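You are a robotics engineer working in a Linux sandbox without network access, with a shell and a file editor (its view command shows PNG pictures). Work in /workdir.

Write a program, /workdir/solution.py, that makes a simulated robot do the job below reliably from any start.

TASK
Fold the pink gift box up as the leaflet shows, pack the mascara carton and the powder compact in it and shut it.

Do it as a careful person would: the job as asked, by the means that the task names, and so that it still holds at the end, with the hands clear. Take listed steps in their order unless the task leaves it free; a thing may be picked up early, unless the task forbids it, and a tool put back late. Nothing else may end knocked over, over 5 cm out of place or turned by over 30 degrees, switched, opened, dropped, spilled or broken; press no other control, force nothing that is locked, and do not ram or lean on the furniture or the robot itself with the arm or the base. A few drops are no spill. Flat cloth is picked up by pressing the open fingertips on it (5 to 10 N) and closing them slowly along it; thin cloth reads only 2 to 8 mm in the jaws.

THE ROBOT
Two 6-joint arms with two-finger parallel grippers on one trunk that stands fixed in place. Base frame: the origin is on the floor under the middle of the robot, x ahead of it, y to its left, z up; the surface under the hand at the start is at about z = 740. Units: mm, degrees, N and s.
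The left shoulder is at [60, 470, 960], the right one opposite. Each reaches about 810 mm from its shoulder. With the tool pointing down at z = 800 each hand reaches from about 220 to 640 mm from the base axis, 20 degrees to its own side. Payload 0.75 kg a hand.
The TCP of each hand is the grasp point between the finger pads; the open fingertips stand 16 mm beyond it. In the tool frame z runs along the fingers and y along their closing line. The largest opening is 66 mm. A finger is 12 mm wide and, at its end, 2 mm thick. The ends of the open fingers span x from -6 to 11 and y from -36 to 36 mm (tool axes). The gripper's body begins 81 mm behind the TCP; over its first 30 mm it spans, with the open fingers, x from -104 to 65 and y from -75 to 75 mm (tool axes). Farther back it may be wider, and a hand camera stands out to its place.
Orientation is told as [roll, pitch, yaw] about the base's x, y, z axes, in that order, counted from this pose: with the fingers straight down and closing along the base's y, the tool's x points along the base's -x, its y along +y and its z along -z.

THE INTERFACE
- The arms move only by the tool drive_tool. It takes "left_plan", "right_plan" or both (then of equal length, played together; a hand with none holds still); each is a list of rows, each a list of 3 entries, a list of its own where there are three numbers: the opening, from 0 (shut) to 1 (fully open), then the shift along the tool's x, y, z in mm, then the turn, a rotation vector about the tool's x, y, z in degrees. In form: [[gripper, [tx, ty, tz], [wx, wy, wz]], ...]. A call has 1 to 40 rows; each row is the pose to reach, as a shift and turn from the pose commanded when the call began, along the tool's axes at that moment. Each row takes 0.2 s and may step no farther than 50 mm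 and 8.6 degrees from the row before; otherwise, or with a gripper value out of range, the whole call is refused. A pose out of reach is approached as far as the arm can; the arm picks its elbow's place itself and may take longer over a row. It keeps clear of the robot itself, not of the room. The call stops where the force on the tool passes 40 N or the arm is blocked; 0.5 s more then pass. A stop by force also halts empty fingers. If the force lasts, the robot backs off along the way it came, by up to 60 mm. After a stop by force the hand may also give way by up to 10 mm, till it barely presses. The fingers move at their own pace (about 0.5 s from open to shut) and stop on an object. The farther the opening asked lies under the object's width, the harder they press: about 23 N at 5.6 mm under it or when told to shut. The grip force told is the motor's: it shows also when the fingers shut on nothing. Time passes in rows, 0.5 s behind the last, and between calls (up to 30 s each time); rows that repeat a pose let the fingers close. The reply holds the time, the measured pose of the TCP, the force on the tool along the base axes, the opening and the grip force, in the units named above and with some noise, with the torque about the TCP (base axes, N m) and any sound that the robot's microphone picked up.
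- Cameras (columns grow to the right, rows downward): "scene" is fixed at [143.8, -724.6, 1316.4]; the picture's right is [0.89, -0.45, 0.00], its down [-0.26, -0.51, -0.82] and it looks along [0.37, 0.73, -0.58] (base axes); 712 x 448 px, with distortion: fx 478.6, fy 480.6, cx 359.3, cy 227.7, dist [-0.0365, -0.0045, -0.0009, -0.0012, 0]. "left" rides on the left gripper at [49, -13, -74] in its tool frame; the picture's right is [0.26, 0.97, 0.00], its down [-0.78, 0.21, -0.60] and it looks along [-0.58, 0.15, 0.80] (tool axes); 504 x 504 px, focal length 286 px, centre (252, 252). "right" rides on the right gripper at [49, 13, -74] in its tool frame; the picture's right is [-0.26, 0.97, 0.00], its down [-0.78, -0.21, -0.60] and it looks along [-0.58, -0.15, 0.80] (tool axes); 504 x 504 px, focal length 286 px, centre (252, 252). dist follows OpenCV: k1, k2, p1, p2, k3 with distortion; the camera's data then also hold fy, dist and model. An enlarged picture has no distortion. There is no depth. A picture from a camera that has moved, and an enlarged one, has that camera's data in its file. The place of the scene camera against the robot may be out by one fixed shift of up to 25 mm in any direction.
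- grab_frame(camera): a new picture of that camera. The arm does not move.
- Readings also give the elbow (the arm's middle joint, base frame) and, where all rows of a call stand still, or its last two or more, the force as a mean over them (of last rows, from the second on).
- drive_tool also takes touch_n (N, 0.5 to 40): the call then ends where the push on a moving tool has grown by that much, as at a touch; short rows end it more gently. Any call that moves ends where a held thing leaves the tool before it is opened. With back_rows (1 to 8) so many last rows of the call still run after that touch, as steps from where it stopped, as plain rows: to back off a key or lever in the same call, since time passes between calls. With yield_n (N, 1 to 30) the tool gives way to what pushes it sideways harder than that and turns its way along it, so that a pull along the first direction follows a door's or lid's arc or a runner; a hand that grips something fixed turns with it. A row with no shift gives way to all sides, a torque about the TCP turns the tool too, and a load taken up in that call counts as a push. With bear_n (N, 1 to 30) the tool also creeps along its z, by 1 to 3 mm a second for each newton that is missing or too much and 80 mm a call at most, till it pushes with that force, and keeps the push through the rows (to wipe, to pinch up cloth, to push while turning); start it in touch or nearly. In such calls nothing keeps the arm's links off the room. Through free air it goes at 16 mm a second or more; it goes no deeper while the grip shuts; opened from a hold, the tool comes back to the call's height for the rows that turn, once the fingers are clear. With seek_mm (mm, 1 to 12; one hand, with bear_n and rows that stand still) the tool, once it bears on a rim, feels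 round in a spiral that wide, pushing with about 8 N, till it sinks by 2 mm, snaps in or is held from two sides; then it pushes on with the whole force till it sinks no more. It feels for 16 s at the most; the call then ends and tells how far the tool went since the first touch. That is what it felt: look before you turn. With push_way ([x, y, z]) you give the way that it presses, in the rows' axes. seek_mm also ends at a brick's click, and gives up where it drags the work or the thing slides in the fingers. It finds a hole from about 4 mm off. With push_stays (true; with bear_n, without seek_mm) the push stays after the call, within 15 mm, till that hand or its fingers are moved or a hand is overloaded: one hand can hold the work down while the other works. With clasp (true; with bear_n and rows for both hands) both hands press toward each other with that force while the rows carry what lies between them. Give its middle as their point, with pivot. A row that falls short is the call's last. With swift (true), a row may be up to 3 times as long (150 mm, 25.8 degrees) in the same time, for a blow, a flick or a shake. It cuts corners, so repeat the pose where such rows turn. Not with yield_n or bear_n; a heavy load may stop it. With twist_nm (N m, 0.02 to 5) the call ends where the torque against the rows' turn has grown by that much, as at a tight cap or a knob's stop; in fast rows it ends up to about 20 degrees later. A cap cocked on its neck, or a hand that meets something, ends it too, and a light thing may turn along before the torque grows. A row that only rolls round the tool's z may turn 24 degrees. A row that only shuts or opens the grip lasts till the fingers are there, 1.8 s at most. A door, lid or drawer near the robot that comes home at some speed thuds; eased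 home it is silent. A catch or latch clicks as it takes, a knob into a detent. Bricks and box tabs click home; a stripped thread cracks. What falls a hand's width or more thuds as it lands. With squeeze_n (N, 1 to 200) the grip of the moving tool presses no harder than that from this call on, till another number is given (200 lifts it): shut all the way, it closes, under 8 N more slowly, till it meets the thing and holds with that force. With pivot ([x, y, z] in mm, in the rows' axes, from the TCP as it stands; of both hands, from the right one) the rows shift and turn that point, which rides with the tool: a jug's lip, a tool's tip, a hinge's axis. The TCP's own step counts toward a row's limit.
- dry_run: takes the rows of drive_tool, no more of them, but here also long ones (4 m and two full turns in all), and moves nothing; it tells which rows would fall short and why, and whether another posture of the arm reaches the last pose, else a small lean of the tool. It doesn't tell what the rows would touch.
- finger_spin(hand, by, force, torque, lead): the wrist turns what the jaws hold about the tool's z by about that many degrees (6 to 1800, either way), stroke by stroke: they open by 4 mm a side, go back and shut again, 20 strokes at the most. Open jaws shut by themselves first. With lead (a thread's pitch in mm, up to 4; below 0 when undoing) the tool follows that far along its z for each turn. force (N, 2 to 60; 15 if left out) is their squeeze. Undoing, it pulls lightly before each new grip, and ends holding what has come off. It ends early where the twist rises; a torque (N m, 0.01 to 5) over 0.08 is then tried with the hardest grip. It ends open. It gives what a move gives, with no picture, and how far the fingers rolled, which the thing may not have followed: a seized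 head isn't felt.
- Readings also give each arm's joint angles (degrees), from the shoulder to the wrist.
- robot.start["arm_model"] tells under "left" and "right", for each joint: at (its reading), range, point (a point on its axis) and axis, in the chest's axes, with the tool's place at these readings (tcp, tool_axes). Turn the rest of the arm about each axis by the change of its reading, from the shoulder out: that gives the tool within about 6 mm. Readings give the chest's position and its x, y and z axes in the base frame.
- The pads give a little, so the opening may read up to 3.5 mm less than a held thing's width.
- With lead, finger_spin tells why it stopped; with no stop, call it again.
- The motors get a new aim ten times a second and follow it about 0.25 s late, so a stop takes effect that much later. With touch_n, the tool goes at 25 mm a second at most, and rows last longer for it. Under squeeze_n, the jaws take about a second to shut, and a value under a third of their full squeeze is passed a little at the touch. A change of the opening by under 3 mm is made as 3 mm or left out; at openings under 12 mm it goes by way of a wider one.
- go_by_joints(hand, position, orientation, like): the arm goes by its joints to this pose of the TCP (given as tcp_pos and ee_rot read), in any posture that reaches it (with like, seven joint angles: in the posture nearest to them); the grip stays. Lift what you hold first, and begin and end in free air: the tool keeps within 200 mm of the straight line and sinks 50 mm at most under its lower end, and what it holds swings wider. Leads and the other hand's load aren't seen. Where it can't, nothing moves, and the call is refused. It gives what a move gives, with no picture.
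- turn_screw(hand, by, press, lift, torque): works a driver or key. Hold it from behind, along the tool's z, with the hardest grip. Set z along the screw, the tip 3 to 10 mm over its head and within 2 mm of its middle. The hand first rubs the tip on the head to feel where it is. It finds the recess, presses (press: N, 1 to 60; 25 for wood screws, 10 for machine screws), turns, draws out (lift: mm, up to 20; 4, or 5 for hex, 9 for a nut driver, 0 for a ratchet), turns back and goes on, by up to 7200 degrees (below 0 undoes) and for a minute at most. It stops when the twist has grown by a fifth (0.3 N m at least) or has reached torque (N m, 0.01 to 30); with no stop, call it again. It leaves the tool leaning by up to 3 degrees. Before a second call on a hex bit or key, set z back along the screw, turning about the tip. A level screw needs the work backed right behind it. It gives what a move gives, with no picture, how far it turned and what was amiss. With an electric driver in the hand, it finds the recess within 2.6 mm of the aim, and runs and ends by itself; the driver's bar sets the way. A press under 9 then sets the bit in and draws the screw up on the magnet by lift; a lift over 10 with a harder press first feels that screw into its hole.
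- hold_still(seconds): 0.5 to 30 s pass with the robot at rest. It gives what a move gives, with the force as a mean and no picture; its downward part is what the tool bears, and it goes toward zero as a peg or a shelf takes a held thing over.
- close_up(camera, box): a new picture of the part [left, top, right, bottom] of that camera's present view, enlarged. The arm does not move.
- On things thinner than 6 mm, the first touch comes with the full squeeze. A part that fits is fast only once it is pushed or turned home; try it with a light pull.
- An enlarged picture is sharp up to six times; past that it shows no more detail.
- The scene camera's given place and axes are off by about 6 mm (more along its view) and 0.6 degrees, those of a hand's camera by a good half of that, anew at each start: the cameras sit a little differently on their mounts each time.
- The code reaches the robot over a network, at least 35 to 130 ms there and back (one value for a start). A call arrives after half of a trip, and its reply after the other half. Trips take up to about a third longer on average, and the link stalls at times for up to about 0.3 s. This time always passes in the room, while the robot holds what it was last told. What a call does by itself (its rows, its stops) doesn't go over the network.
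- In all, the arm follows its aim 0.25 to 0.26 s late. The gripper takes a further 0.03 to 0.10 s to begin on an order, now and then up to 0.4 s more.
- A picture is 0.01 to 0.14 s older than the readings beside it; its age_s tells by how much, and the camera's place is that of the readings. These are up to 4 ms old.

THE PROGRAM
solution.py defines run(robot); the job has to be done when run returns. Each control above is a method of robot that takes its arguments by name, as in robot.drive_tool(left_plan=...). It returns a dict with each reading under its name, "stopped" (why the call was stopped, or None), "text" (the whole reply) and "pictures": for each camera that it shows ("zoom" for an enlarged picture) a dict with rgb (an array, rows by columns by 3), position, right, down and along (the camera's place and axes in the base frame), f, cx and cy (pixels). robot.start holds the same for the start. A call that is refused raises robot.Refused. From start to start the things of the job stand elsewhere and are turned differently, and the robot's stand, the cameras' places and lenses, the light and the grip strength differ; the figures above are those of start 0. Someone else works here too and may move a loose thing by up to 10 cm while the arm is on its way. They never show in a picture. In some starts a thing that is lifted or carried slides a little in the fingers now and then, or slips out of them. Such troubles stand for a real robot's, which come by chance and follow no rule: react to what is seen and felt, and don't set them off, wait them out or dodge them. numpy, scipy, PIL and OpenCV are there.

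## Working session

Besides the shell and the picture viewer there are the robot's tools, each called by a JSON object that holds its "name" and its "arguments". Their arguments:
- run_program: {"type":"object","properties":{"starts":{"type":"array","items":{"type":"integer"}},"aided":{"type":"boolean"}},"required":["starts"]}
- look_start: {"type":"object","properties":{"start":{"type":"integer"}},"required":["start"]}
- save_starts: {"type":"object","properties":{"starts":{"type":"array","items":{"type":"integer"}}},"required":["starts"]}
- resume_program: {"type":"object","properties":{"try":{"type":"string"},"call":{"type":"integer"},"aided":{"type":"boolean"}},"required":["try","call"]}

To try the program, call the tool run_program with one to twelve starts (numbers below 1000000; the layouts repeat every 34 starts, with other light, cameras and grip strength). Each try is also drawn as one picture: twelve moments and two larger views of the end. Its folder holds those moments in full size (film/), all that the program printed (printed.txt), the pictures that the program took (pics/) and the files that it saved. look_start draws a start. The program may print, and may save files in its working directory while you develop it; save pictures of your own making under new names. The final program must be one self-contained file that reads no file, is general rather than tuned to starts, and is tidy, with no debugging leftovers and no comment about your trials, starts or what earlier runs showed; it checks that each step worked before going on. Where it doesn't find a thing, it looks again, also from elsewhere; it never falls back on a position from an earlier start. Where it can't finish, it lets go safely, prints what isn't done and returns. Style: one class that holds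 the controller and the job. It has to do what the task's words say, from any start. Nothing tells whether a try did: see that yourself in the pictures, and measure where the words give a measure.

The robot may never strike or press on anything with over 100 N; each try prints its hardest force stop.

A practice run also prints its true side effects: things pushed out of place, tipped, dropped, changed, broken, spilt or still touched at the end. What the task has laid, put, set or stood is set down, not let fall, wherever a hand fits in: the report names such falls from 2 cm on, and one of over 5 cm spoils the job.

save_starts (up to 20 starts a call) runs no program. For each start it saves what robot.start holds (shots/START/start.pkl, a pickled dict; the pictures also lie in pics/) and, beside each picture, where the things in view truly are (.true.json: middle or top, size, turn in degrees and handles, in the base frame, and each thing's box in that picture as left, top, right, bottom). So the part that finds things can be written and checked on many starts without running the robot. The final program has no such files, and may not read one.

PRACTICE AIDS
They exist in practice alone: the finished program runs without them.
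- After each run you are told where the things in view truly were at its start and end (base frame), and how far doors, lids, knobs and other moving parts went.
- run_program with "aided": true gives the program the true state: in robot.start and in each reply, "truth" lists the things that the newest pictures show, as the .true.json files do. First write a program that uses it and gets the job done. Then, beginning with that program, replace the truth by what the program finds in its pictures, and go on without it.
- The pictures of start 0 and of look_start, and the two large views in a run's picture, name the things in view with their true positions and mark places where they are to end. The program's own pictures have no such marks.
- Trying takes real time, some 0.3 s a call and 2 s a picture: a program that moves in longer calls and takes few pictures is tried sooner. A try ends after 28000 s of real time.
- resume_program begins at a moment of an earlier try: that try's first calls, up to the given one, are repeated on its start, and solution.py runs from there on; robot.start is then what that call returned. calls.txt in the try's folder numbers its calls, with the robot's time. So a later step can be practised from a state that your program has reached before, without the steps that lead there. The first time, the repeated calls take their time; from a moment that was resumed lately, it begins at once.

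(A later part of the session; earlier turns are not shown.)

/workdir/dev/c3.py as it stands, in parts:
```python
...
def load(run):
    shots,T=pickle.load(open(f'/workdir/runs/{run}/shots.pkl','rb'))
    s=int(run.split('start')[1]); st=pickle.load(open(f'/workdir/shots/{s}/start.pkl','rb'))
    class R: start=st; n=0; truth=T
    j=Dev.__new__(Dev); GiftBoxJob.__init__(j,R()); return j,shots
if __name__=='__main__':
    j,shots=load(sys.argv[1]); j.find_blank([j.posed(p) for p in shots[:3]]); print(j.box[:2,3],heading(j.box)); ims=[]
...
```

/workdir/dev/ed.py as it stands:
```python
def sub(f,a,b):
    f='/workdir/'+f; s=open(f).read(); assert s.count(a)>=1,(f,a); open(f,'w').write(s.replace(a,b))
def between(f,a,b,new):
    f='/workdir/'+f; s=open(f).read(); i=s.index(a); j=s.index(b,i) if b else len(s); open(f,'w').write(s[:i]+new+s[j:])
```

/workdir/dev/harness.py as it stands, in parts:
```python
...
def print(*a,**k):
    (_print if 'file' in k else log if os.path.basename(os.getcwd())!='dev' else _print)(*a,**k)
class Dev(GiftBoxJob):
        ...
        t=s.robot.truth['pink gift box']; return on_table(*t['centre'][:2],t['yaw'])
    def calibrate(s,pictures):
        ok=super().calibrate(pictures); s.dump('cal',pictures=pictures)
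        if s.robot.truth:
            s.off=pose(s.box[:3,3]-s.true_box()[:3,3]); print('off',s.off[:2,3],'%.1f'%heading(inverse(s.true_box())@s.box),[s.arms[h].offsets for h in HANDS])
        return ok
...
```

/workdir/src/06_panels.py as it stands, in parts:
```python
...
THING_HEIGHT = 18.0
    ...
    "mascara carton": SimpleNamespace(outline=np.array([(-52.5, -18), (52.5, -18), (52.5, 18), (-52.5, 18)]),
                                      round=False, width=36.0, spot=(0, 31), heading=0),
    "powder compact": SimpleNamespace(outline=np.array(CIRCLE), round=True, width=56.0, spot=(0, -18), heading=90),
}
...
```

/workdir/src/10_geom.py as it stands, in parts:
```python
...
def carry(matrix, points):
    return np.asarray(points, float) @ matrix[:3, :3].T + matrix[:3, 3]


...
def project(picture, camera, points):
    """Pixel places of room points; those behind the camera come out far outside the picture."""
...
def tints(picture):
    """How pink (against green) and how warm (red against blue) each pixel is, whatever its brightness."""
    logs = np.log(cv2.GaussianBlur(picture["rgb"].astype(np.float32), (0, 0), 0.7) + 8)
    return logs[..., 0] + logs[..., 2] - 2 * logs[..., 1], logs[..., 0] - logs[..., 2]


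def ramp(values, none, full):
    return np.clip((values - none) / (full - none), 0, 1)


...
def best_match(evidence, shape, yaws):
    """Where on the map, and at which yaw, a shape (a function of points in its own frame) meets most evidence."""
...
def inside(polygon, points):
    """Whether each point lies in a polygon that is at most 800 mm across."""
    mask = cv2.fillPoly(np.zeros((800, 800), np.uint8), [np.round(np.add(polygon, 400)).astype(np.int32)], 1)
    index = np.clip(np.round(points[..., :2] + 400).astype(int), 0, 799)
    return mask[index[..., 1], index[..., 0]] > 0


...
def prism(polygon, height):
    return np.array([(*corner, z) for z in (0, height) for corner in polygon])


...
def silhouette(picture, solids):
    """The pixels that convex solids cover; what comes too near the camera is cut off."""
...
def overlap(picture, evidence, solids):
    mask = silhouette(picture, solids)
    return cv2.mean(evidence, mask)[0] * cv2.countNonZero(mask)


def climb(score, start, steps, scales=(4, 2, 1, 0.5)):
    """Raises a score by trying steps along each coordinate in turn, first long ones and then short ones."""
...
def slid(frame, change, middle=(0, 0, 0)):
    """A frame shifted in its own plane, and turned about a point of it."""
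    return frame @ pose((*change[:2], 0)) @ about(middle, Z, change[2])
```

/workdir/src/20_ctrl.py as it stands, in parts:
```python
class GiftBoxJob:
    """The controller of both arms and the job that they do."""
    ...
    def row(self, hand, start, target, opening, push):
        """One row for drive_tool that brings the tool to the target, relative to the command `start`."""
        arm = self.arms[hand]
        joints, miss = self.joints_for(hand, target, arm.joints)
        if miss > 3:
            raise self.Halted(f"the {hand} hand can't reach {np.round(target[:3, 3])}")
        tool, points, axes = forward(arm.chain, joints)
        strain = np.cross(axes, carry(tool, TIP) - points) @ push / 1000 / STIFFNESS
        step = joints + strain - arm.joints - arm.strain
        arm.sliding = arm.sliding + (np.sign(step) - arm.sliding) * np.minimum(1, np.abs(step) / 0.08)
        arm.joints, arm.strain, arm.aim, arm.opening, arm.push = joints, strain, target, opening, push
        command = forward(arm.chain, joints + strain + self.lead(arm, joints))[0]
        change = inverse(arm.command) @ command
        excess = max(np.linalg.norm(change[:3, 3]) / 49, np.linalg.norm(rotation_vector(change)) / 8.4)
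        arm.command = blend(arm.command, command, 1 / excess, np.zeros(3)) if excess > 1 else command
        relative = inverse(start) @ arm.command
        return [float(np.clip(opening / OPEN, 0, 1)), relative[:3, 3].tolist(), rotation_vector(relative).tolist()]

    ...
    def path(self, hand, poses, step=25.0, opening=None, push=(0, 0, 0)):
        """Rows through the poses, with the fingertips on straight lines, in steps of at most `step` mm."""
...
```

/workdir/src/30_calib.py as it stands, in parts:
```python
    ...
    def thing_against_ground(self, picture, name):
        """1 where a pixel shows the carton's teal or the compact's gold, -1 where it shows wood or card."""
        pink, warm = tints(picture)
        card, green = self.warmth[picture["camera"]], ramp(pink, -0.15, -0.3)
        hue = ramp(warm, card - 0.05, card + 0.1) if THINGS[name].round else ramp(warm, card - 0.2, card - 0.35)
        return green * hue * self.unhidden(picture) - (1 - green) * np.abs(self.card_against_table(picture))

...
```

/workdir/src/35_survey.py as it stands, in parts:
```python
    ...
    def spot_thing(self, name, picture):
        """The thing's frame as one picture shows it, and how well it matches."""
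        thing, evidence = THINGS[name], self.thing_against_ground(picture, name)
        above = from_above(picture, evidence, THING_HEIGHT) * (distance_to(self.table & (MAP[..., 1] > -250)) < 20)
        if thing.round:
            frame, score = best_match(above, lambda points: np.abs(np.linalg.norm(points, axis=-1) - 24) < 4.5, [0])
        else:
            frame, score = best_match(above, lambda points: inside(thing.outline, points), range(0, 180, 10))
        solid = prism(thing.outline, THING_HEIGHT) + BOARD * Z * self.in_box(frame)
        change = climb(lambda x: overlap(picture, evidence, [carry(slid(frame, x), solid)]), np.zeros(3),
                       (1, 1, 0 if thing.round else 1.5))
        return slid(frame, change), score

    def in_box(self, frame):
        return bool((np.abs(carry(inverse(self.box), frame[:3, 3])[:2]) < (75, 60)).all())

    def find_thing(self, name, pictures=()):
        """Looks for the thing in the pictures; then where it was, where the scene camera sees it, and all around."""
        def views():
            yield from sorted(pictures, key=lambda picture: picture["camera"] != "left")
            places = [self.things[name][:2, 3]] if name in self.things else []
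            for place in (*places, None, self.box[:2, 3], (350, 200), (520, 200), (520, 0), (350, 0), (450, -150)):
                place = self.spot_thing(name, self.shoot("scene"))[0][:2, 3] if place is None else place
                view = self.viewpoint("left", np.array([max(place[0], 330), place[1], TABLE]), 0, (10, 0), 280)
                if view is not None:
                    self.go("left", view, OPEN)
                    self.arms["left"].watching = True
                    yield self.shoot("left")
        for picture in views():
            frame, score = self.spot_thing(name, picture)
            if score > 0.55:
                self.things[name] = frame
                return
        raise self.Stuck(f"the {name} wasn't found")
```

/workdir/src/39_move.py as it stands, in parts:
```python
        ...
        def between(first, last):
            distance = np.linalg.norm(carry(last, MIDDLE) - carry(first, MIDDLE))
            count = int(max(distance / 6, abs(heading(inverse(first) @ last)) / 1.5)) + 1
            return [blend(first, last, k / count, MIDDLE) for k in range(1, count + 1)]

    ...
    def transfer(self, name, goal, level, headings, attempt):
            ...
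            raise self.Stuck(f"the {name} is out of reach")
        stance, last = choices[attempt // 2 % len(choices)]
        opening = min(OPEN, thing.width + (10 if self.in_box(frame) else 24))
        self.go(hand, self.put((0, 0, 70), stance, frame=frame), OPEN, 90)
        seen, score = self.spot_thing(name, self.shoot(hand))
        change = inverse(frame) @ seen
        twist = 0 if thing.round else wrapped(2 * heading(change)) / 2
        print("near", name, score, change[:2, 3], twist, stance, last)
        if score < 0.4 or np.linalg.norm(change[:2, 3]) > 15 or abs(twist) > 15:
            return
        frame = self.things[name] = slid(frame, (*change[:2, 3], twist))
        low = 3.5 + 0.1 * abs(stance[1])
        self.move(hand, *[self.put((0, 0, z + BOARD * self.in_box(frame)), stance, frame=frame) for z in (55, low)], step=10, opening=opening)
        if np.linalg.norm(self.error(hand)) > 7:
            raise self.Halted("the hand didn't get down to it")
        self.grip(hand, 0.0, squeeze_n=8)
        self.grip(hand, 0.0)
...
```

{"name": "run_program", "arguments": {"starts": [22,26,15,12,31,23], "aided": true}}

```text
start 22: the program ran to its end; ended at 45 s after 31 calls; force stops 0; side effects: none; picture: runs/039_start22/film.png
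truly, at the start (base frame, mm): pink gift box middle [246.0, 44.0, 741.0], turned -173.0 degrees; mascara carton middle [479.0, 247.0, 749.0], turned 98.0 degrees; pink gift box inside top [246.0, 43.0, 743.0], turned -173.0 degrees; powder compact middle [334.0, 294.0, 749.0], turned -16.0 degrees; pink gift box back wall middle [257.0, -49.0, 741.0], turned to -0.0 degrees (shut 90.0, open 0.0); pink gift box left side middle [354.0, 57.0, 741.0], turned to -0.0 degrees (shut 90.0, open 0.0); pink gift box left back ear middle [365.0, -35.0, 741.0], turned to 0.0 degrees (shut 90.0, open 0.0); pink gift box front wall middle [235.0, 138.0, 741.0], turned to -0.0 degrees (shut 90.0, open 0.0); pink gift box left front ear middle [343.0, 149.0, 741.0], turned to -0.0 degrees (shut 90.0, open 0.0); pink gift box lid middle [267.0, -138.0, 741.0], turned to -0.0 degrees (shut 90.0, open 0.0); pink gift box right back ear middle [149.0, -60.0, 741.0], turned to 0.0 degrees (shut 90.0, open 0.0); pink gift box wall top middle [231.0, 169.0, 741.0], turned to -0.0 degrees (shut 90.0, open 0.0); pink gift box left lid wing middle [364.0, -129.0, 741.0], turned to 0.0 degrees (shut 90.0, open 0.0); yellow square bead middle [356.0, 460.0, 752.0], turned -90.0 degrees; pink square bead middle [406.0, 460.0, 752.0], turned -90.0 degrees; charm ring middle [406.0, 510.0, 762.0], turned -90.0 degrees
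truly, at the end (base frame, mm): pink gift box middle [246.0, 44.0, 741.0], turned -173.0 degrees; mascara carton middle [479.0, 247.0, 749.0], turned 98.0 degrees; pink gift box inside top [246.0, 43.0, 743.0], turned -173.0 degrees; powder compact middle [334.0, 294.0, 749.0], turned -16.0 degrees; pink gift box lid flap middle [277.0, -221.0, 741.0], turned to 0.0 degrees (shut 90.0, open 0.0); teal bottle cap middle [281.0, -415.0, 758.0], turned -90.0 degrees; purple bottle cap middle [346.0, -415.0, 758.0], turned -90.0 degrees; pink gift box inner wall middle [228.0, 199.0, 741.0], turned to -0.0 degrees (shut 90.0, open 0.0); pink gift box wall top middle [231.0, 169.0, 741.0], turned to -0.0 degrees (shut 90.0, open 0.0); pink bottle cap middle [411.0, -415.0, 758.0], turned -90.0 degrees; pink gift box left front ear middle [343.0, 149.0, 741.0], turned to -0.0 degrees (shut 90.0, open 0.0); pink gift box lid middle [267.0, -138.0, 741.0], turned to -0.0 degrees (shut 90.0, open 0.0); pink gift box front wall middle [235.0, 138.0, 741.0], turned to -0.0 degrees (shut 90.0, open 0.0); pink gift box left lid wing middle [364.0, -129.0, 741.0], turned to 0.0 degrees (shut 90.0, open 0.0); gold flat bead middle [306.0, 460.0, 750.0], turned -90.0 degrees; purple perfume bottle middle [281.0, -485.0, 771.0], turned -90.0 degrees
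truly, parts that move: pink gift box back wall turns from 90 (shut) to 0 (open) degrees: -0 at the start, -0 to -0 on the way, -0 at the end; pink gift box left side turns from 90 (shut) to 0 (open) degrees: -0 at the start, -0 to -0 on the way, -0 at the end; pink gift box left back ear turns from 90 (shut) to 0 (open) degrees: 0 at the start, 0 to 0 on the way, 0 at the end; pink gift box front wall turns from 90 (shut) to 0 (open) degrees: -0 at the start, -0 to -0 on the way, -0 at the end; pink gift box left front ear turns from 90 (shut) to 0 (open) degrees: -0 at the start, -0 to -0 on the way, -0 at the end; pink gift box lid turns from 90 (shut) to 0 (open) degrees: -0 at the start, -0 to -0 on the way, -0 at the end; pink gift box right back ear turns from 90 (shut) to 0 (open) degrees: 0 at the start, 0 to 0 on the way, 0 at the end; pink gift box wall top turns from 90 (shut) to 0 (open) degrees: -0 at the start, -0 to -0 on the way, -0 at the end
FAILED AttributeError("'tuple' object has no attribute 'any'")

start 26: the program ran to its end; ended at 165 s after 83 calls; force stops 0; side effects: none; picture: runs/039_start26/film.png
truly, at the start (base frame, mm): pink gift box middle [402.0, -263.0, 741.0], turned 160.0 degrees; mascara carton middle [445.0, 82.0, 749.0], turned 180.0 degrees; pink gift box inside top [401.0, -264.0, 743.0], turned 160.0 degrees; powder compact middle [297.0, 9.0, 749.0], turned 60.0 degrees; pink gift box left back ear middle [473.0, -386.0, 741.0], turned to 0.0 degrees (shut 90.0, open 0.0); pink gift box left side middle [505.0, -299.0, 741.0], turned to -0.0 degrees (shut 90.0, open 0.0); pink gift box back wall middle [370.0, -351.0, 741.0], turned to -0.0 degrees (shut 90.0, open 0.0); pink gift box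 left lid wing middle [431.0, -471.0, 741.0], turned to 0.0 degrees (shut 90.0, open 0.0); pink gift box lid middle [340.0, -435.0, 741.0], turned to -0.0 degrees (shut 90.0, open 0.0); pink gift box left front ear middle [536.0, -212.0, 741.0], turned to -0.0 degrees (shut 90.0, open 0.0); gift box leaflet middle [706.0, -289.0, 873.0], turned -74.0 degrees; pink gift box front wall middle [434.0, -174.0, 741.0], turned to -0.0 degrees (shut 90.0, open 0.0); pink gift box right back ear middle [268.0, -313.0, 741.0], turned to 0.0 degrees (shut 90.0, open 0.0); pink gift box right side middle [299.0, -226.0, 741.0], turned to -0.0 degrees (shut 90.0, open 0.0); pink gift box wall top middle [444.0, -145.0, 741.0], turned to -0.0 degrees (shut 90.0, open 0.0); pink gift box right lid wing middle [247.0, -405.0, 741.0], turned to 0.0 degrees (shut 90.0, open 0.0)
truly, at the end (base frame, mm): pink gift box middle [402.0, -263.0, 741.0], turned 160.0 degrees; mascara carton middle [549.0, 100.0, 749.0], turned 15.0 degrees; pink gift box inside top [401.0, -264.0, 743.0], turned 160.0 degrees; powder compact middle [297.0, 9.0, 749.0], turned 60.0 degrees; pink gift box right front ear middle [330.0, -139.0, 741.0], turned to -0.0 degrees (shut 90.0, open 0.0); pink gift box inner wall middle [454.0, -116.0, 741.0], turned to -0.0 degrees (shut 90.0, open 0.0); pink gift box wall top middle [444.0, -145.0, 741.0], turned to -0.0 degrees (shut 90.0, open 0.0); pink gift box front wall middle [434.0, -174.0, 741.0], turned to -0.0 degrees (shut 90.0, open 0.0); pink gift box right side middle [299.0, -226.0, 741.0], turned to -0.0 degrees (shut 90.0, open 0.0); pink gift box right back ear middle [268.0, -313.0, 741.0], turned to 0.0 degrees (shut 90.0, open 0.0); pink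 gift box back wall middle [370.0, -351.0, 741.0], turned to -0.0 degrees (shut 90.0, open 0.0); pink square bead middle [456.0, 260.0, 752.0], turned -90.0 degrees; pink gift box right lid wing middle [247.0, -405.0, 741.0], turned to 0.0 degrees (shut 90.0, open 0.0); pink gift box lid middle [340.0, -435.0, 741.0], turned to -0.0 degrees (shut 90.0, open 0.0); white round bead middle [406.0, 310.0, 753.0], turned -90.0 degrees; pink gift box left front ear middle [536.0, -212.0, 741.0], turned to -0.0 degrees (shut 90.0, open 0.0)
truly, parts that move: pink gift box left back ear turns from 90 (shut) to 0 (open) degrees: 0 at the start, 0 to 0 on the way, 0 at the end; pink gift box left side turns from 90 (shut) to 0 (open) degrees: -0 at the start, -0 to -0 on the way, -0 at the end; pink gift box back wall turns from 90 (shut) to 0 (open) degrees: -0 at the start, -0 to -0 on the way, -0 at the end; pink gift box left lid wing turns from 90 (shut) to 0 (open) degrees: 0 at the start, 0 to 0 on the way, 0 at the end; pink gift box lid turns from 90 (shut) to 0 (open) degrees: -0 at the start, -0 to -0 on the way, -0 at the end; pink gift box left front ear turns from 90 (shut) to 0 (open) degrees: -0 at the start, -0 to -0 on the way, -0 at the end; pink gift box front wall turns from 90 (shut) to 0 (open) degrees: -0 at the start, -0 to -0 on the way, -0 at the end; pink gift box right back ear turns from 90 (shut) to 0 (open) degrees: 0 at the start, 0 to 0 on the way, 0 at the end
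FAILED Stuck('the powder compact is in the way')

start 15: the program ran to its end; ended at 113 s after 66 calls; force stops 0; side effects: none; picture: runs/039_start15/film.png
truly, at the start (base frame, mm): pink gift box middle [502.0, -239.0, 741.0], turned 146.0 degrees; mascara carton middle [347.0, 141.0, 749.0], turned -86.0 degrees; pink gift box inside top [501.0, -240.0, 743.0], turned 146.0 degrees; powder compact middle [404.0, 56.0, 749.0], turned -100.0 degrees; pink gift box right back ear middle [360.0, -253.0, 741.0], turned to 0.0 degrees (shut 90.0, open 0.0); pink gift box right side middle [412.0, -177.0, 741.0], turned to -0.0 degrees (shut 90.0, open 0.0); pink gift box right lid wing middle [316.0, -337.0, 741.0], turned to 0.0 degrees (shut 90.0, open 0.0); pink gift box back wall middle [449.0, -316.0, 741.0], turned to -0.0 degrees (shut 90.0, open 0.0); gold flat bead middle [456.0, 310.0, 750.0], turned -90.0 degrees; pink gift box right front ear middle [465.0, -101.0, 741.0], turned to -0.0 degrees (shut 90.0, open 0.0); pink gift box lid middle [398.0, -390.0, 741.0], turned to -0.0 degrees (shut 90.0, open 0.0); yellow square bead middle [506.0, 310.0, 752.0], turned -90.0 degrees; pink gift box front wall middle [555.0, -161.0, 741.0], turned to -0.0 degrees (shut 90.0, open 0.0); teal round bead middle [456.0, 360.0, 753.0], turned -90.0 degrees; pink gift box wall top middle [573.0, -136.0, 741.0], turned to -0.0 degrees (shut 90.0, open 0.0); pink square bead middle [556.0, 310.0, 752.0], turned -90.0 degrees
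truly, at the end (base frame, mm): pink gift box middle [502.0, -239.0, 741.0], turned 146.0 degrees; mascara carton middle [531.0, 155.0, 749.0], turned 180.0 degrees; pink gift box inside top [501.0, -240.0, 743.0], turned 146.0 degrees; powder compact middle [598.0, 185.0, 749.0], turned -39.0 degrees; pink gift box right lid wing middle [316.0, -337.0, 741.0], turned to 0.0 degrees (shut 90.0, open 0.0); pink gift box right back ear middle [360.0, -253.0, 741.0], turned to 0.0 degrees (shut 90.0, open 0.0); gold flat bead middle [456.0, 310.0, 750.0], turned -90.0 degrees; pink gift box lid middle [398.0, -390.0, 741.0], turned to -0.0 degrees (shut 90.0, open 0.0); pink gift box back wall middle [449.0, -316.0, 741.0], turned to -0.0 degrees (shut 90.0, open 0.0); pink gift box right side middle [412.0, -177.0, 741.0], turned to -0.0 degrees (shut 90.0, open 0.0); teal round bead middle [456.0, 360.0, 753.0], turned -90.0 degrees; pink gift box lid flap middle [351.0, -459.0, 741.0], turned to 0.0 degrees (shut 90.0, open 0.0); yellow square bead middle [506.0, 310.0, 752.0], turned -90.0 degrees; white round bead middle [506.0, 360.0, 753.0], turned -90.0 degrees; pink gift box left lid wing middle [477.0, -447.0, 741.0], turned to 0.0 degrees (shut 90.0, open 0.0); pink gift box right front ear middle [465.0, -101.0, 741.0], turned to -0.0 degrees (shut 90.0, open 0.0)
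truly, parts that move: pink gift box right back ear turns from 90 (shut) to 0 (open) degrees: 0 at the start, 0 to 0 on the way, 0 at the end; pink gift box right side turns from 90 (shut) to 0 (open) degrees: -0 at the start, -0 to -0 on the way, -0 at the end; pink gift box right lid wing turns from 90 (shut) to 0 (open) degrees: 0 at the start, 0 to 0 on the way, 0 at the end; pink gift box back wall turns from 90 (shut) to 0 (open) degrees: -0 at the start, -0 to -0 on the way, -0 at the end; pink gift box right front ear turns from 90 (shut) to 0 (open) degrees: -0 at the start, -0 to -0 on the way, -0 at the end; pink gift box lid turns from 90 (shut) to 0 (open) degrees: -0 at the start, -0 to -0 on the way, -0 at the end; pink gift box front wall turns from 90 (shut) to 0 (open) degrees: -0 at the start, -0 to -0 on the way, -0 at the end; pink gift box wall top turns from 90 (shut) to 0 (open) degrees: -0 at the start, -0 to -0 on the way, -0 at the end
FAILED AttributeError("'tuple' object has no attribute 'any'")

start 12: the program ran to its end; ended at 84 s after 55 calls; force stops 0; side effects: none; picture: runs/039_start12/film.png
truly, at the start (base frame, mm): pink gift box middle [432.0, -116.0, 741.0], turned -14.0 degrees; mascara carton middle [589.0, 249.0, 749.0], turned -123.0 degrees; pink gift box inside top [432.0, -115.0, 743.0], turned -14.0 degrees; powder compact middle [307.0, 116.0, 749.0], turned 120.0 degrees; pink gift box front wall middle [409.0, -208.0, 741.0], turned to -0.0 degrees (shut 90.0, open 0.0); pink gift box wall top middle [401.0, -238.0, 741.0], turned to -0.0 degrees (shut 90.0, open 0.0); pink gift box left side middle [326.0, -90.0, 741.0], turned to -0.0 degrees (shut 90.0, open 0.0); pink gift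 box left front ear middle [303.0, -180.0, 741.0], turned to -0.0 degrees (shut 90.0, open 0.0); pink gift box inner wall middle [394.0, -267.0, 741.0], turned to -0.0 degrees (shut 90.0, open 0.0); pink gift box back wall middle [454.0, -25.0, 741.0], turned to -0.0 degrees (shut 90.0, open 0.0); pink gift box right side middle [538.0, -143.0, 741.0], turned to -0.0 degrees (shut 90.0, open 0.0); pink gift box right front ear middle [515.0, -233.0, 741.0], turned to -0.0 degrees (shut 90.0, open 0.0); pink gift box left back ear middle [348.0, 0.0, 741.0], turned to 0.0 degrees (shut 90.0, open 0.0); pink gift box right back ear middle [560.0, -53.0, 741.0], turned to 0.0 degrees (shut 90.0, open 0.0); pink gift box lid middle [476.0, 61.0, 741.0], turned to -0.0 degrees (shut 90.0, open 0.0); pink gift box left lid wing middle [382.0, 88.0, 741.0], turned to 0.0 degrees (shut 90.0, open 0.0)
truly, at the end (base frame, mm): pink gift box middle [432.0, -116.0, 741.0], turned -14.0 degrees; mascara carton middle [589.0, 249.0, 749.0], turned -123.0 degrees; pink gift box inside top [432.0, -115.0, 743.0], turned -14.0 degrees; powder compact middle [306.0, 226.0, 749.0], turned 60.0 degrees; pink gift box left lid wing middle [382.0, 88.0, 741.0], turned to 0.0 degrees (shut 90.0, open 0.0); pink gift box inner wall middle [394.0, -267.0, 741.0], turned to -0.0 degrees (shut 90.0, open 0.0); yellow square bead middle [456.0, 410.0, 752.0], turned -90.0 degrees; pink gift box left front ear middle [303.0, -180.0, 741.0], turned to -0.0 degrees (shut 90.0, open 0.0); pink gift box wall top middle [401.0, -238.0, 741.0], turned to -0.0 degrees (shut 90.0, open 0.0); pink gift box lid flap middle [496.0, 143.0, 741.0], turned to 0.0 degrees (shut 90.0, open 0.0); pink gift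 box front wall middle [409.0, -208.0, 741.0], turned to -0.0 degrees (shut 90.0, open 0.0); pink gift box left back ear middle [348.0, 0.0, 741.0], turned to 0.0 degrees (shut 90.0, open 0.0); white round bead middle [456.0, 460.0, 753.0], turned -90.0 degrees; pink gift box lid middle [476.0, 61.0, 741.0], turned to -0.0 degrees (shut 90.0, open 0.0); teal bottle cap middle [381.0, -465.0, 758.0], turned -90.0 degrees; pink gift box left side middle [326.0, -90.0, 741.0], turned to -0.0 degrees (shut 90.0, open 0.0)
truly, parts that move: pink gift box front wall turns from 90 (shut) to 0 (open) degrees: -0 at the start, -0 to -0 on the way, -0 at the end; pink gift box wall top turns from 90 (shut) to 0 (open) degrees: -0 at the start, -0 to -0 on the way, -0 at the end; pink gift box left side turns from 90 (shut) to 0 (open) degrees: -0 at the start, -0 to -0 on the way, -0 at the end; pink gift box left front ear turns from 90 (shut) to 0 (open) degrees: -0 at the start, -0 to -0 on the way, -0 at the end; pink gift box inner wall turns from 90 (shut) to 0 (open) degrees: -0 at the start, -0 to -0 on the way, -0 at the end; pink gift box back wall turns from 90 (shut) to 0 (open) degrees: -0 at the start, -0 to -0 on the way, -0 at the end; pink gift box right side turns from 90 (shut) to 0 (open) degrees: -0 at the start, -0 to -0 on the way, -0 at the end; pink gift box right front ear turns from 90 (shut) to 0 (open) degrees: -0 at the start, -0 to -0 on the way, -0 at the end
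FAILED AttributeError("'tuple' object has no attribute 'any'")

start 31: the program ran to its end; ended at 43 s after 31 calls; force stops 0; side effects: none; picture: runs/039_start31/film.png
truly, at the start (base frame, mm): pink gift box middle [386.0, -6.0, 741.0], turned -179.0 degrees; mascara carton middle [551.0, 197.0, 749.0], turned 11.0 degrees; pink gift box inside top [386.0, -8.0, 743.0], turned -179.0 degrees; powder compact middle [409.0, 224.0, 749.0], turned 161.0 degrees; pink gift box inner wall middle [383.0, 149.0, 741.0], turned to -0.0 degrees (shut 90.0, open 0.0); pink gift box wall top middle [383.0, 119.0, 741.0], turned to -0.0 degrees (shut 90.0, open 0.0); pink gift box front wall middle [384.0, 88.0, 741.0], turned to -0.0 degrees (shut 90.0, open 0.0); pink gift box back wall middle [388.0, -100.0, 741.0], turned to -0.0 degrees (shut 90.0, open 0.0); pink gift box right side middle [277.0, -8.0, 741.0], turned to -0.0 degrees (shut 90.0, open 0.0); pink gift box right back ear middle [279.0, -101.0, 741.0], turned to 0.0 degrees (shut 90.0, open 0.0); pink gift box right front ear middle [275.0, 84.0, 741.0], turned to -0.0 degrees (shut 90.0, open 0.0); pink gift box left front ear middle [493.0, 89.0, 741.0], turned to -0.0 degrees (shut 90.0, open 0.0); pink gift box lid middle [390.0, -189.0, 741.0], turned to -0.0 degrees (shut 90.0, open 0.0); pink gift box left side middle [495.0, -4.0, 741.0], turned to -0.0 degrees (shut 90.0, open 0.0); pink gift box left back ear middle [497.0, -96.0, 741.0], turned to 0.0 degrees (shut 90.0, open 0.0); pink gift box right lid wing middle [292.0, -194.0, 741.0], turned to 0.0 degrees (shut 90.0, open 0.0)
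truly, at the end (base frame, mm): pink gift box middle [386.0, -6.0, 741.0], turned -179.0 degrees; mascara carton middle [551.0, 197.0, 749.0], turned 11.0 degrees; pink gift box inside top [386.0, -8.0, 743.0], turned -179.0 degrees; powder compact middle [409.0, 224.0, 749.0], turned 161.0 degrees; pink gift box right lid wing middle [292.0, -194.0, 741.0], turned to 0.0 degrees (shut 90.0, open 0.0); pink gift box lid flap middle [391.0, -274.0, 741.0], turned to 0.0 degrees (shut 90.0, open 0.0); pink gift box lid middle [390.0, -189.0, 741.0], turned to -0.0 degrees (shut 90.0, open 0.0); pink gift box inner wall middle [383.0, 149.0, 741.0], turned to -0.0 degrees (shut 90.0, open 0.0); pink gift box right back ear middle [279.0, -101.0, 741.0], turned to 0.0 degrees (shut 90.0, open 0.0); pink gift box wall top middle [383.0, 119.0, 741.0], turned to -0.0 degrees (shut 90.0, open 0.0); gold flat bead middle [456.0, 410.0, 750.0], turned -90.0 degrees; pink gift box back wall middle [388.0, -100.0, 741.0], turned to -0.0 degrees (shut 90.0, open 0.0); pink gift box right front ear middle [275.0, 84.0, 741.0], turned to -0.0 degrees (shut 90.0, open 0.0); teal bottle cap middle [431.0, -465.0, 758.0], turned -90.0 degrees; pink gift box left lid wing middle [487.0, -190.0, 741.0], turned to 0.0 degrees (shut 90.0, open 0.0); pink gift box front wall middle [384.0, 88.0, 741.0], turned to -0.0 degrees (shut 90.0, open 0.0)
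truly, parts that move: pink gift box inner wall turns from 90 (shut) to 0 (open) degrees: -0 at the start, -0 to -0 on the way, -0 at the end; pink gift box wall top turns from 90 (shut) to 0 (open) degrees: -0 at the start, -0 to -0 on the way, -0 at the end; pink gift box front wall turns from 90 (shut) to 0 (open) degrees: -0 at the start, -0 to -0 on the way, -0 at the end; pink gift box back wall turns from 90 (shut) to 0 (open) degrees: -0 at the start, -0 to -0 on the way, -0 at the end; pink gift box right side turns from 90 (shut) to 0 (open) degrees: -0 at the start, -0 to -0 on the way, -0 at the end; pink gift box right back ear turns from 90 (shut) to 0 (open) degrees: 0 at the start, 0 to 0 on the way, 0 at the end; pink gift box right front ear turns from 90 (shut) to 0 (open) degrees: -0 at the start, -0 to -0 on the way, -0 at the end; pink gift box left front ear turns from 90 (shut) to 0 (open) degrees: -0 at the start, -0 to -0 on the way, -0 at the end
FAILED AttributeError("'tuple' object has no attribute 'any'")

start 23: the program ran to its end; ended at 77 s after 48 calls; force stops 0; side effects: none; picture: runs/039_start23/film.png
truly, at the start (base frame, mm): pink gift box middle [453.0, -105.0, 741.0], turned 124.0 degrees; mascara carton middle [627.0, 163.0, 749.0], turned -5.0 degrees; pink gift box inside top [451.0, -106.0, 743.0], turned 124.0 degrees; powder compact middle [348.0, 150.0, 749.0], turned -143.0 degrees; pink gift box left back ear middle [437.0, -247.0, 741.0], turned to 0.0 degrees (shut 90.0, open 0.0); pink gift box back wall middle [375.0, -158.0, 741.0], turned to -0.0 degrees (shut 90.0, open 0.0); pink gift box left side middle [514.0, -196.0, 741.0], turned to -0.0 degrees (shut 90.0, open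 0.0); pink gift box left lid wing middle [353.0, -290.0, 741.0], turned to 0.0 degrees (shut 90.0, open 0.0); pink gift box lid middle [301.0, -207.0, 741.0], turned to -0.0 degrees (shut 90.0, open 0.0); pink gift box left front ear middle [590.0, -144.0, 741.0], turned to -0.0 degrees (shut 90.0, open 0.0); pink gift box right back ear middle [315.0, -66.0, 741.0], turned to 0.0 degrees (shut 90.0, open 0.0); pink gift box front wall middle [531.0, -52.0, 741.0], turned to -0.0 degrees (shut 90.0, open 0.0); pink gift box lid flap middle [231.0, -254.0, 741.0], turned to 0.0 degrees (shut 90.0, open 0.0); pink gift box right lid wing middle [244.0, -128.0, 741.0], turned to 0.0 degrees (shut 90.0, open 0.0); pink gift box right side middle [392.0, -14.0, 741.0], turned to -0.0 degrees (shut 90.0, open 0.0); pink gift box wall top middle [557.0, -35.0, 741.0], turned to -0.0 degrees (shut 90.0, open 0.0)
truly, at the end (base frame, mm): pink gift box middle [453.0, -105.0, 741.0], turned 124.0 degrees; mascara carton middle [627.0, 163.0, 749.0], turned -5.0 degrees; pink gift box inside top [451.0, -106.0, 743.0], turned 124.0 degrees; powder compact middle [350.0, 224.0, 749.0], turned -173.0 degrees; gold flat bead middle [406.0, 360.0, 750.0], turned -90.0 degrees; yellow square bead middle [456.0, 360.0, 752.0], turned -90.0 degrees; teal round bead middle [406.0, 410.0, 753.0], turned -90.0 degrees; white round bead middle [456.0, 410.0, 753.0], turned -90.0 degrees; pink gift box left lid wing middle [353.0, -290.0, 741.0], turned to 0.0 degrees (shut 90.0, open 0.0); pink square bead middle [506.0, 360.0, 752.0], turned -90.0 degrees; pink gift box lid middle [301.0, -207.0, 741.0], turned to -0.0 degrees (shut 90.0, open 0.0); pink gift box lid flap middle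 [231.0, -254.0, 741.0], turned to 0.0 degrees (shut 90.0, open 0.0); charm ring middle [506.0, 410.0, 762.0], turned -90.0 degrees; pink gift box left back ear middle [437.0, -247.0, 741.0], turned to 0.0 degrees (shut 90.0, open 0.0); pink gift box back wall middle [375.0, -158.0, 741.0], turned to -0.0 degrees (shut 90.0, open 0.0); pink gift box right front ear middle [469.0, 37.0, 741.0], turned to -0.0 degrees (shut 90.0, open 0.0)
truly, parts that move: pink gift box left back ear turns from 90 (shut) to 0 (open) degrees: 0 at the start, 0 to 0 on the way, 0 at the end; pink gift box back wall turns from 90 (shut) to 0 (open) degrees: -0 at the start, -0 to -0 on the way, -0 at the end; pink gift box left side turns from 90 (shut) to 0 (open) degrees: -0 at the start, -0 to -0 on the way, -0 at the end; pink gift box left lid wing turns from 90 (shut) to 0 (open) degrees: 0 at the start, 0 to 0 on the way, 0 at the end; pink gift box lid turns from 90 (shut) to 0 (open) degrees: -0 at the start, -0 to -0 on the way, -0 at the end; pink gift box left front ear turns from 90 (shut) to 0 (open) degrees: -0 at the start, -0 to -0 on the way, -0 at the end; pink gift box right back ear turns from 90 (shut) to 0 (open) degrees: 0 at the start, 0 to 0 on the way, 0 at the end; pink gift box front wall turns from 90 (shut) to 0 (open) degrees: -0 at the start, -0 to -0 on the way, -0 at the end
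FAILED AttributeError("'tuple' object has no attribute 'any'")
```

```bash
cd /workdir && python3 - <<'EOF'
import sys; sys.path.insert(0,'dev')
from ed import *
sub('src/20_ctrl.py',"joints, strain, target, opening, push\n","joints, strain, target, opening, np.array(push)\n")
EOF
for s in 26 15 12 23; do echo "--- $s"; grep -v '^ \|^Trace' runs/039_start$s/log.txt | cut -c1-170; done
```

```text
--- 26
calibrated 11 0.23927877862120536
off [0.4 2.2] 0.6 [array([-2.1, -0.2,  0.1,  4.9,  1.7, -1.1]), array([ 0.2,  0.1, -0.5,  0.9,  0.1,  1.7])]
31 mascara l score 0.00 [480. 100.] d [34.6 15.8] -40 z 749.0 tilt 0
31 mascara l score 0.00 [ 340. -540.] d [-105.4 -624.2] -78 z 749.0 tilt 0
31 mascara l score 0.00 [ 248. -284.] d [-197.4 -368.2] -90 z 749.0 tilt 0
31 mascara l score 0.08 [444.  84.] d [-1.9  0.3] 0 z 749.0 tilt 0
31 mascara l score 0.42 [443.  85.] d [-2.4  0.8] 1 z 749.0 tilt 0
31 mascara l score 0.35 [442.  84.] d [-2.9 -0.2] 1 z 749.0 tilt 0
31 mascara r score 0.00 [ 668. -284.] d [ 222.6 -368.2] -90 z 749.0 tilt 0
31 mascara r score 0.95 [444.  87.] d [-0.9  2.8] 0 z 749.0 tilt 0
31 powder  l score 0.66 [297.  10.] d [-0.4 -0.7] 30 z 749.0 tilt 0
== mark mapped call 31 t 43.4 real 38
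33 mascara l score 0.90 [443.  84.] d [-2.4 -0.7] 0 z 749.0 tilt 0
36 mascara l score 0.85 [442.  84.] d [-2.9 -0.7] 0 z 749.0 tilt 0
near mascara carton 0.8467855 [0.  0.5] 0.0 (0, -12, 0) (180, -12, 0)
48 mascara l score 0.87 [547. 102.] d [-2.6  0.3] 0 z 749.0 tilt 0
50 powder  l score 0.65 [296.  10.] d [-1.9 -1.2] 30 z 749.0 tilt 0
53 powder  l score 0.38 [296.   8.] d [-1.4 -2.7] 30 z 749.0 tilt 0
near powder compact 0.37723184 [ 0.5 -1.5] 0 (180, -22, 0) (0, -22, 0)
56 powder  l score 0.64 [296.  10.] d [-0.9 -1.7] 30 z 749.0 tilt 0
59 powder  l score 0.37 [296.   8.] d [-1.4 -2.7] 30 z 749.0 tilt 0
near powder compact 0.37437144 [-0.5 -1. ] 0 (180, -22, 0) (0, -22, 0)
62 powder  l score 0.69 [296.  10.] d [-1.9 -1.7] 30 z 749.0 tilt 0
65 powder  l score 0.31 [296.   9.] d [-1.4 -2.2] 30 z 749.0 tilt 0
near powder compact 0.3074789 [ 0.5 -0.5] 0 (210, -22, 0) (0, -22, 0)
68 powder  l score 0.66 [296.  10.] d [-1.4 -1.2] 30 z 749.0 tilt 0
71 powder  l score 0.35 [296.   9.] d [-1.4 -2.2] 30 z 749.0 tilt 0
near powder compact 0.35476205 [ 0. -1.] 0 (210, -22, 0) (0, -22, 0)
74 powder  l score 0.64 [296.  10.] d [-1.9 -1.2] 30 z 749.0 tilt 0
77 powder  l score 0.38 [296.   9.] d [-1.4 -2.2] 30 z 749.0 tilt 0
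near powder compact 0.3758653 [ 0.5 -1. ] 0 (60, 22, 0) (180, 22, 0)
80 powder  l score 0.68 [296.  10.] d [-1.9 -1.7] 30 z 749.0 tilt 0
83 powder  l score 0.31 [296.   8.] d [-1.4 -2.7] 30 z 749.0 tilt 0
near powder compact 0.30960944 [ 0.5 -1. ] 0 (60, 22, 0) (180, 22, 0)
harness.GiftBoxJob.Stuck: the powder compact is in the way

--- 15
calibrated 11 0.22850686849882607
off [ 1.4 -0.3] -0.5 [array([-0.9, -0.2, -0.1,  2.7, -0.1, -1.9]), array([ 0. ,  0.2, -0.2, -0.1, -0.1,  0.5])]
31 mascara l score 0.00 [ 687. -463.] d [ 338.6 -603.8] -14 z 749.0 tilt 0
31 mascara l score 0.00 [ 236. -284.] d [-112.4 -424.7] -4 z 749.0 tilt 0
31 mascara l score 0.00 [ 468. -600.] d [ 119.6 -740.7] 11 z 749.0 tilt 0
31 mascara l score 0.00 [ 772. -644.] d [ 423.6 -784.7] -4 z 749.0 tilt 0
31 mascara l score 0.00 [474.  80.] d [125.5 -60.9] 6 z 749.0 tilt 0
31 mascara l score 0.89 [348. 140.] d [ 0.1 -0.7] 0 z 749.0 tilt 0
31 powder  l score 0.26 [405.  57.] d [-0.4  1.3] 10 z 749.0 tilt 0
31 powder  l score 0.00 [ 416. -408.] d [  10.6 -463.7] 10 z 749.0 tilt 0
31 powder  l score 0.00 [496. -20.] d [ 90.6 -75.7] 10 z 749.0 tilt 0
31 powder  l score 0.00 [ 340. -296.] d [ -65.4 -351.7] 10 z 749.0 tilt 0
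31 powder  l score 0.22 [405.  57.] d [-0.4  1.3] 10 z 749.0 tilt 0
31 powder  l score 0.69 [407.  54.] d [ 1.6 -2.2] 10 z 749.0 tilt 0
== mark mapped call 31 t 45.2 real 37
33 mascara l score 0.81 [348. 140.] d [-0.9 -0.7] 0 z 749.0 tilt 0
36 mascara l score 0.75 [348. 140.] d [ 0.1 -0.7] 0 z 749.0 tilt 0
near mascara carton 0.7542289 [ 1.  -0.1] 0.0 (180, 0, 0) (0, 0, 0)
48 mascara l score 0.88 [532. 154.] d [ 0.1 -1.2] 0 z 749.0 tilt 0
50 powder  l score 0.68 [406.  56.] d [0.6 0.3] 10 z 749.0 tilt 0
53 powder  l score 0.68 [406.  55.] d [ 1.1 -0.7] 10 z 749.0 tilt 0
near powder compact 0.6815596 [ 0.5 -1. ] 0 (120, 12, 0) (180, 12, 0)
65 powder  l score 0.75 [600. 184.] d [ 1.1 -1.2] -51 z 749.0 tilt 0
drag {'r': (0, 30)} 503,-239,146 > 430,-89,146
AttributeError: 'tuple' object has no attribute 'any'

--- 12
calibrated 11 0.442731858244882
off [-1.2  0.4] 0.3 [array([ 0. ,  0.2, -0.2, -1.2,  1.4, -0.7]), array([ 1.4,  0.4, -0.1, -4. , -0.2,  0.8])]
31 mascara l score 0.00 [ 382. -332.] d [-206.1 -581.6] 83 z 749.0 tilt 0
31 mascara l score 0.00 [ 438. -290.] d [-149.8 -539.4] 30 z 749.0 tilt 0
31 mascara l score 0.00 [ 280. -304.] d [-307.8 -553.4] 51 z 749.0 tilt 0
31 mascara l score 0.32 [597. 263.] d [ 9.2 13.6] -32 z 749.0 tilt 0
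31 mascara l score 0.94 [586. 248.] d [-2.2 -1.1] -1 z 749.0 tilt 0
31 powder  l score 0.57 [305. 116.] d [-0.8 -0.9] -30 z 749.0 tilt 0
== mark mapped call 31 t 44.5 real 34
33 powder  l score 0.53 [306. 116.] d [ 0.2 -0.4] -30 z 749.0 tilt 0
34 powder  s score 0.38 [311. 110.] d [ 5.2 -6.4] -30 z 749.0 tilt 0
36 powder  l score 0.52 [306. 116.] d [ 0.2 -0.9] -30 z 749.0 tilt 0
38 powder  l score 0.00 [480.  44.] d [174.2 -72.4] -30 z 749.0 tilt 0
40 powder  l score 0.67 [304. 119.] d [-1.3  2.6] -30 z 749.0 tilt 0
43 powder  l score 0.50 [306. 116.] d [ 0.2 -0.4] -30 z 749.0 tilt 0
near powder compact 0.50187254 [ 1.5 -3. ] 0 (150, 0, 0) (90, 0, 0)
55 powder  l score 0.56 [304. 226.] d [-0.3 -0.4] 30 z 749.0 tilt 0
drag {'l': (0, 95), 'r': (55, -95)} 431,-116,346 > 356,-110,301
AttributeError: 'tuple' object has no attribute 'any'

--- 23
calibrated 11 0.24607108952474385
off [-1.2  5. ] 0.7 [array([-0.5,  0.1,  0.3, -0.8,  2.3, -0.1]), array([ 1.5,  0.1, -0.3, -2.2, -1. , -1.8])]
31 mascara l score 0.39 [622. 172.] d [-3.8  4.3] 2 z 749.0 tilt 0
31 mascara l score 0.00 [186. -61.] d [-440.2 -228.9] 15 z 749.0 tilt 0
31 mascara l score 0.00 [ 504. -320.] d [-121.8 -488. ] 59 z 749.0 tilt 0
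31 mascara l score 0.97 [623. 170.] d [-2.9  1.7] 1 z 749.0 tilt 0
31 powder  l score 0.59 [344. 156.] d [-2.8  0.5] 53 z 749.0 tilt 0
== mark mapped call 31 t 45.0 real 34
33 powder  l score 0.60 [343. 154.] d [-3.8 -1. ] 53 z 749.0 tilt 0
36 powder  l score 0.51 [344. 153.] d [-3.3 -2. ] 53 z 749.0 tilt 0
near powder compact 0.50834227 [ 0.5 -1. ] 0 (120, 0, 0) (90, 0, 0)
48 powder  l score 0.75 [346. 228.] d [-3.3 -1. ] 83 z 749.0 tilt 0
drag {'l': (55, -40), 'r': (0, 160)} 452,-100,125 > 411,-80,170
AttributeError: 'tuple' object has no attribute 'any'
```

```bash
cd /workdir/dev && cat > v1.py <<'EOF'
from harness import *
from PIL import Image
def loadj(f):
    d=pickle.load(open(f,'rb')); j=GiftBoxJob.__new__(GiftBoxJob); j.warmth=d['warmth']; j.arms={h:SimpleNamespace(mount=d['mounts'][h]) for h in HANDS}
    j.box=d.get('box'); j.table=d.get('table'); return j,d
if __name__=='__main__':
    rows=[]
    for f in sys.argv[2:]:
        j,d=loadj(f); p=d['pictures'][0]; t=d['truth'][d['name']]
        c=project(p,p['pose'],np.array(t['centre'])+d['off'][:3,3]); ev=j.thing_against_ground(p,d['name']); pink,warm=tints(p)
        r=60; x,y=np.clip(c.astype(int),r,504-r); cut=lambda a:cv2.resize(a[y-r:y+r,x-r:x+r],None,fx=2,fy=2,interpolation=cv2.INTER_NEAREST)
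        g=lambda a,lo,hi:np.repeat((255*ramp(a,lo,hi)).astype(np.uint8)[...,None],3,2)
        rows.append(np.vstack([cut(p['rgb']),cut(g(ev,-1,1)),cut(g(pink,-0.6,0.6))]))
    Image.fromarray(np.hstack(rows)).save(sys.argv[1])
EOF
R=../runs; python3 v1.py ../pics/t.png $R/039_start26/thing_0050.pkl $R/039_start26/thing_0053.pkl $R/039_start26/thing_0083.pkl $R/039_start12/thing_0033.pkl $R/039_start12/thing_0043.pkl $R/039_start23/thing_0036.pkl
```

```text
(no output)
```

View /workdir/pics/t.png

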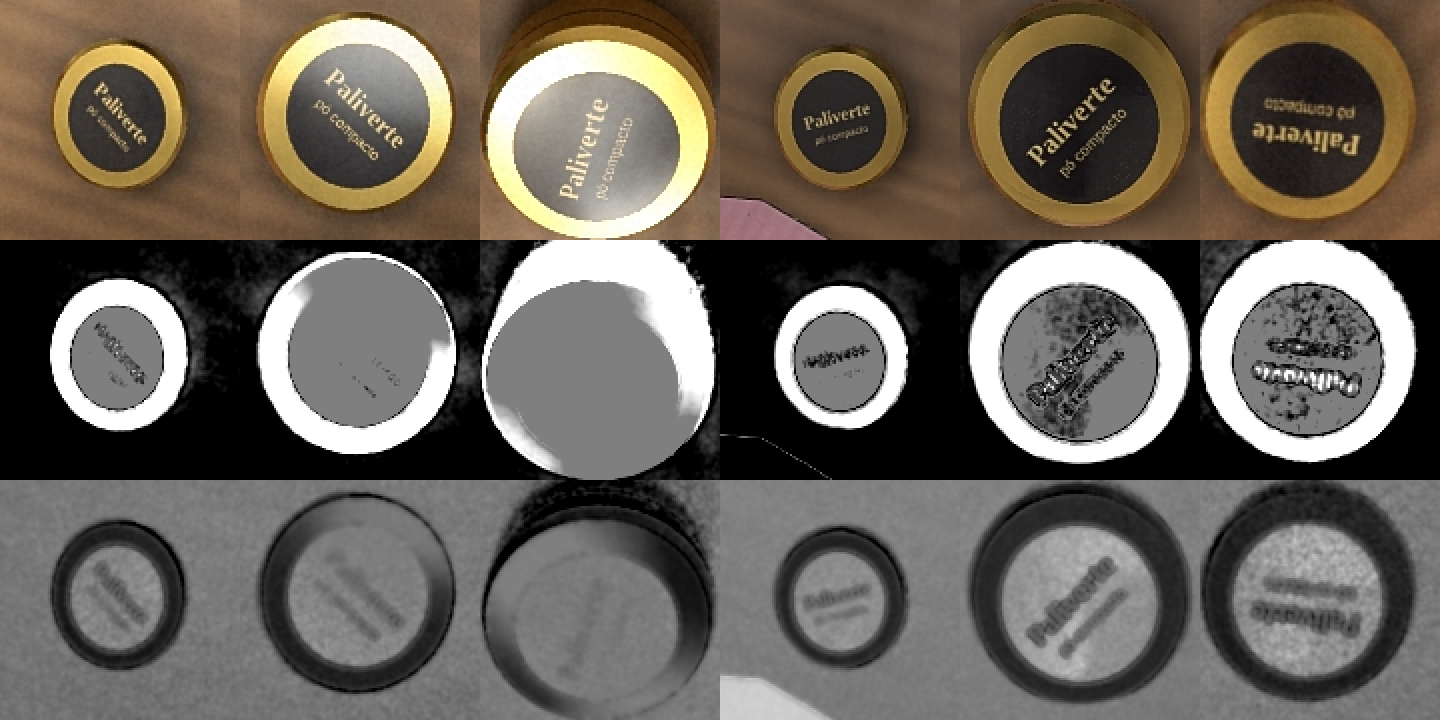

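```bash
cd /workdir && python3 - <<'EOF'
import sys; sys.path.insert(0,'dev')
from ed import *
between('src/35_survey.py',"        if thing.round:\n            frame, score","    def in_box",'''        if thing.round:
            frame, _ = best_match(above, lambda points: np.abs(np.linalg.norm(points, axis=-1) - 24) < 4.5, [0])
        else:
            frame, _ = best_match(above, lambda points: inside(thing.outline, points), range(0, 180, 10))
        solid = prism(thing.outline, THING_HEIGHT) + BOARD * Z * self.in_box(frame)
        frame = slid(frame, climb(lambda x: overlap(picture, evidence, [carry(slid(frame, x), solid)]), np.zeros(3),
                                  (1, 1, 0 if thing.round else 1.5)))
        mask = silhouette(picture, [carry(frame, solid)])
        cut_off = mask[0].any() or mask[-1].any() or mask[:, 0].any() or mask[:, -1].any()
        return frame, 0.0 if cut_off else cv2.mean(evidence, mask)[0] / thing.tinted

''')
sub('src/06_panels.py',"round=False, width=36.0,","round=False, tinted=0.9, width=36.0,")
sub('src/06_panels.py',"round=True, width=56.0,","round=True, tinted=0.55, width=56.0,")
sub('src/39_move.py',"score < 0.4 or","score < 0.3 or")
sub('src/35_survey.py',"score > 0.55","score > 0.6")
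EOF
cd dev; cat > v2.py <<'EOF'
from v1 import *
for f in sorted(sum([glob.glob(a) for a in sys.argv[1:]],[])):
    j,d=loadj(f); p=d['pictures'][0]; t=d['truth'].get(d['name'])
    if not t: continue
    fr,sc=j.spot_thing(d['name'],p)
    print(f[12:-4].replace('/thing_',' ').replace('start',''),d['name'][0],p['camera'][0],'%.2f'%sc,((fr-d['off'])[:2,3]-t['centre'][:2]).round().astype(int),end=' | ')
EOF
python3 v2.py '../runs/039*/thing_*'
```

```text
12 0031 p l 0.00 [-1 -1] | 12 0033 p l 0.56 [0 0] | 12 0034 p s 0.38 [ 5 -6] | 12 0036 p l 0.55 [ 0 -1] | 12 0038 p l 0.00 [174 -72] | 12 0040 p l 0.60 [-1  3] | 12 0043 p l 0.43 [0 0] | 12 0055 p l 0.59 [0 0] | 15 0031 p l 0.68 [ 2 -2] | 15 0033 m l 0.95 [-1 -1] | 15 0036 m l 0.91 [ 0 -1] | 15 0048 m l 0.90 [ 0 -1] | 15 0050 p l 0.67 [1 0] | 15 0053 p l 0.72 [ 1 -1] | 15 0065 p l 0.69 [ 1 -1] | 22 0031 p l 0.46 [0 1] | 23 0031 p l 0.00 [-3  0] | 23 0033 p l 0.62 [-4 -1] | 23 0036 p l 0.59 [-3 -2] | 23 0048 p l 0.64 [-3 -1] | 26 0031 p l 0.00 [ 0 -1] | 26 0033 m l 0.94 [-2 -1] | 26 0036 m l 1.00 [-3 -1] | 26 0048 m l 0.97 [-3  0] | 26 0050 p l 0.75 [-2 -1] | 26 0053 p l 0.52 [-1 -3] | 26 0056 p l 0.75 [-1 -2] | 26 0059 p l 0.50 [-1 -3] | 26 0062 p l 0.76 [-2 -2] | 26 0065 p l 0.46 [-1 -2] | 26 0068 p l 0.77 [-1 -1] | 26 0071 p l 0.47 [-1 -2] | 26 0074 p l 0.76 [-2 -1] | 26 0077 p l 0.59 [-1 -2] | 26 0080 p l 0.76 [-2 -2] | 26 0083 p l 0.54 [-1 -3] | 31 0031 p l 0.83 [1 1] | 
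```

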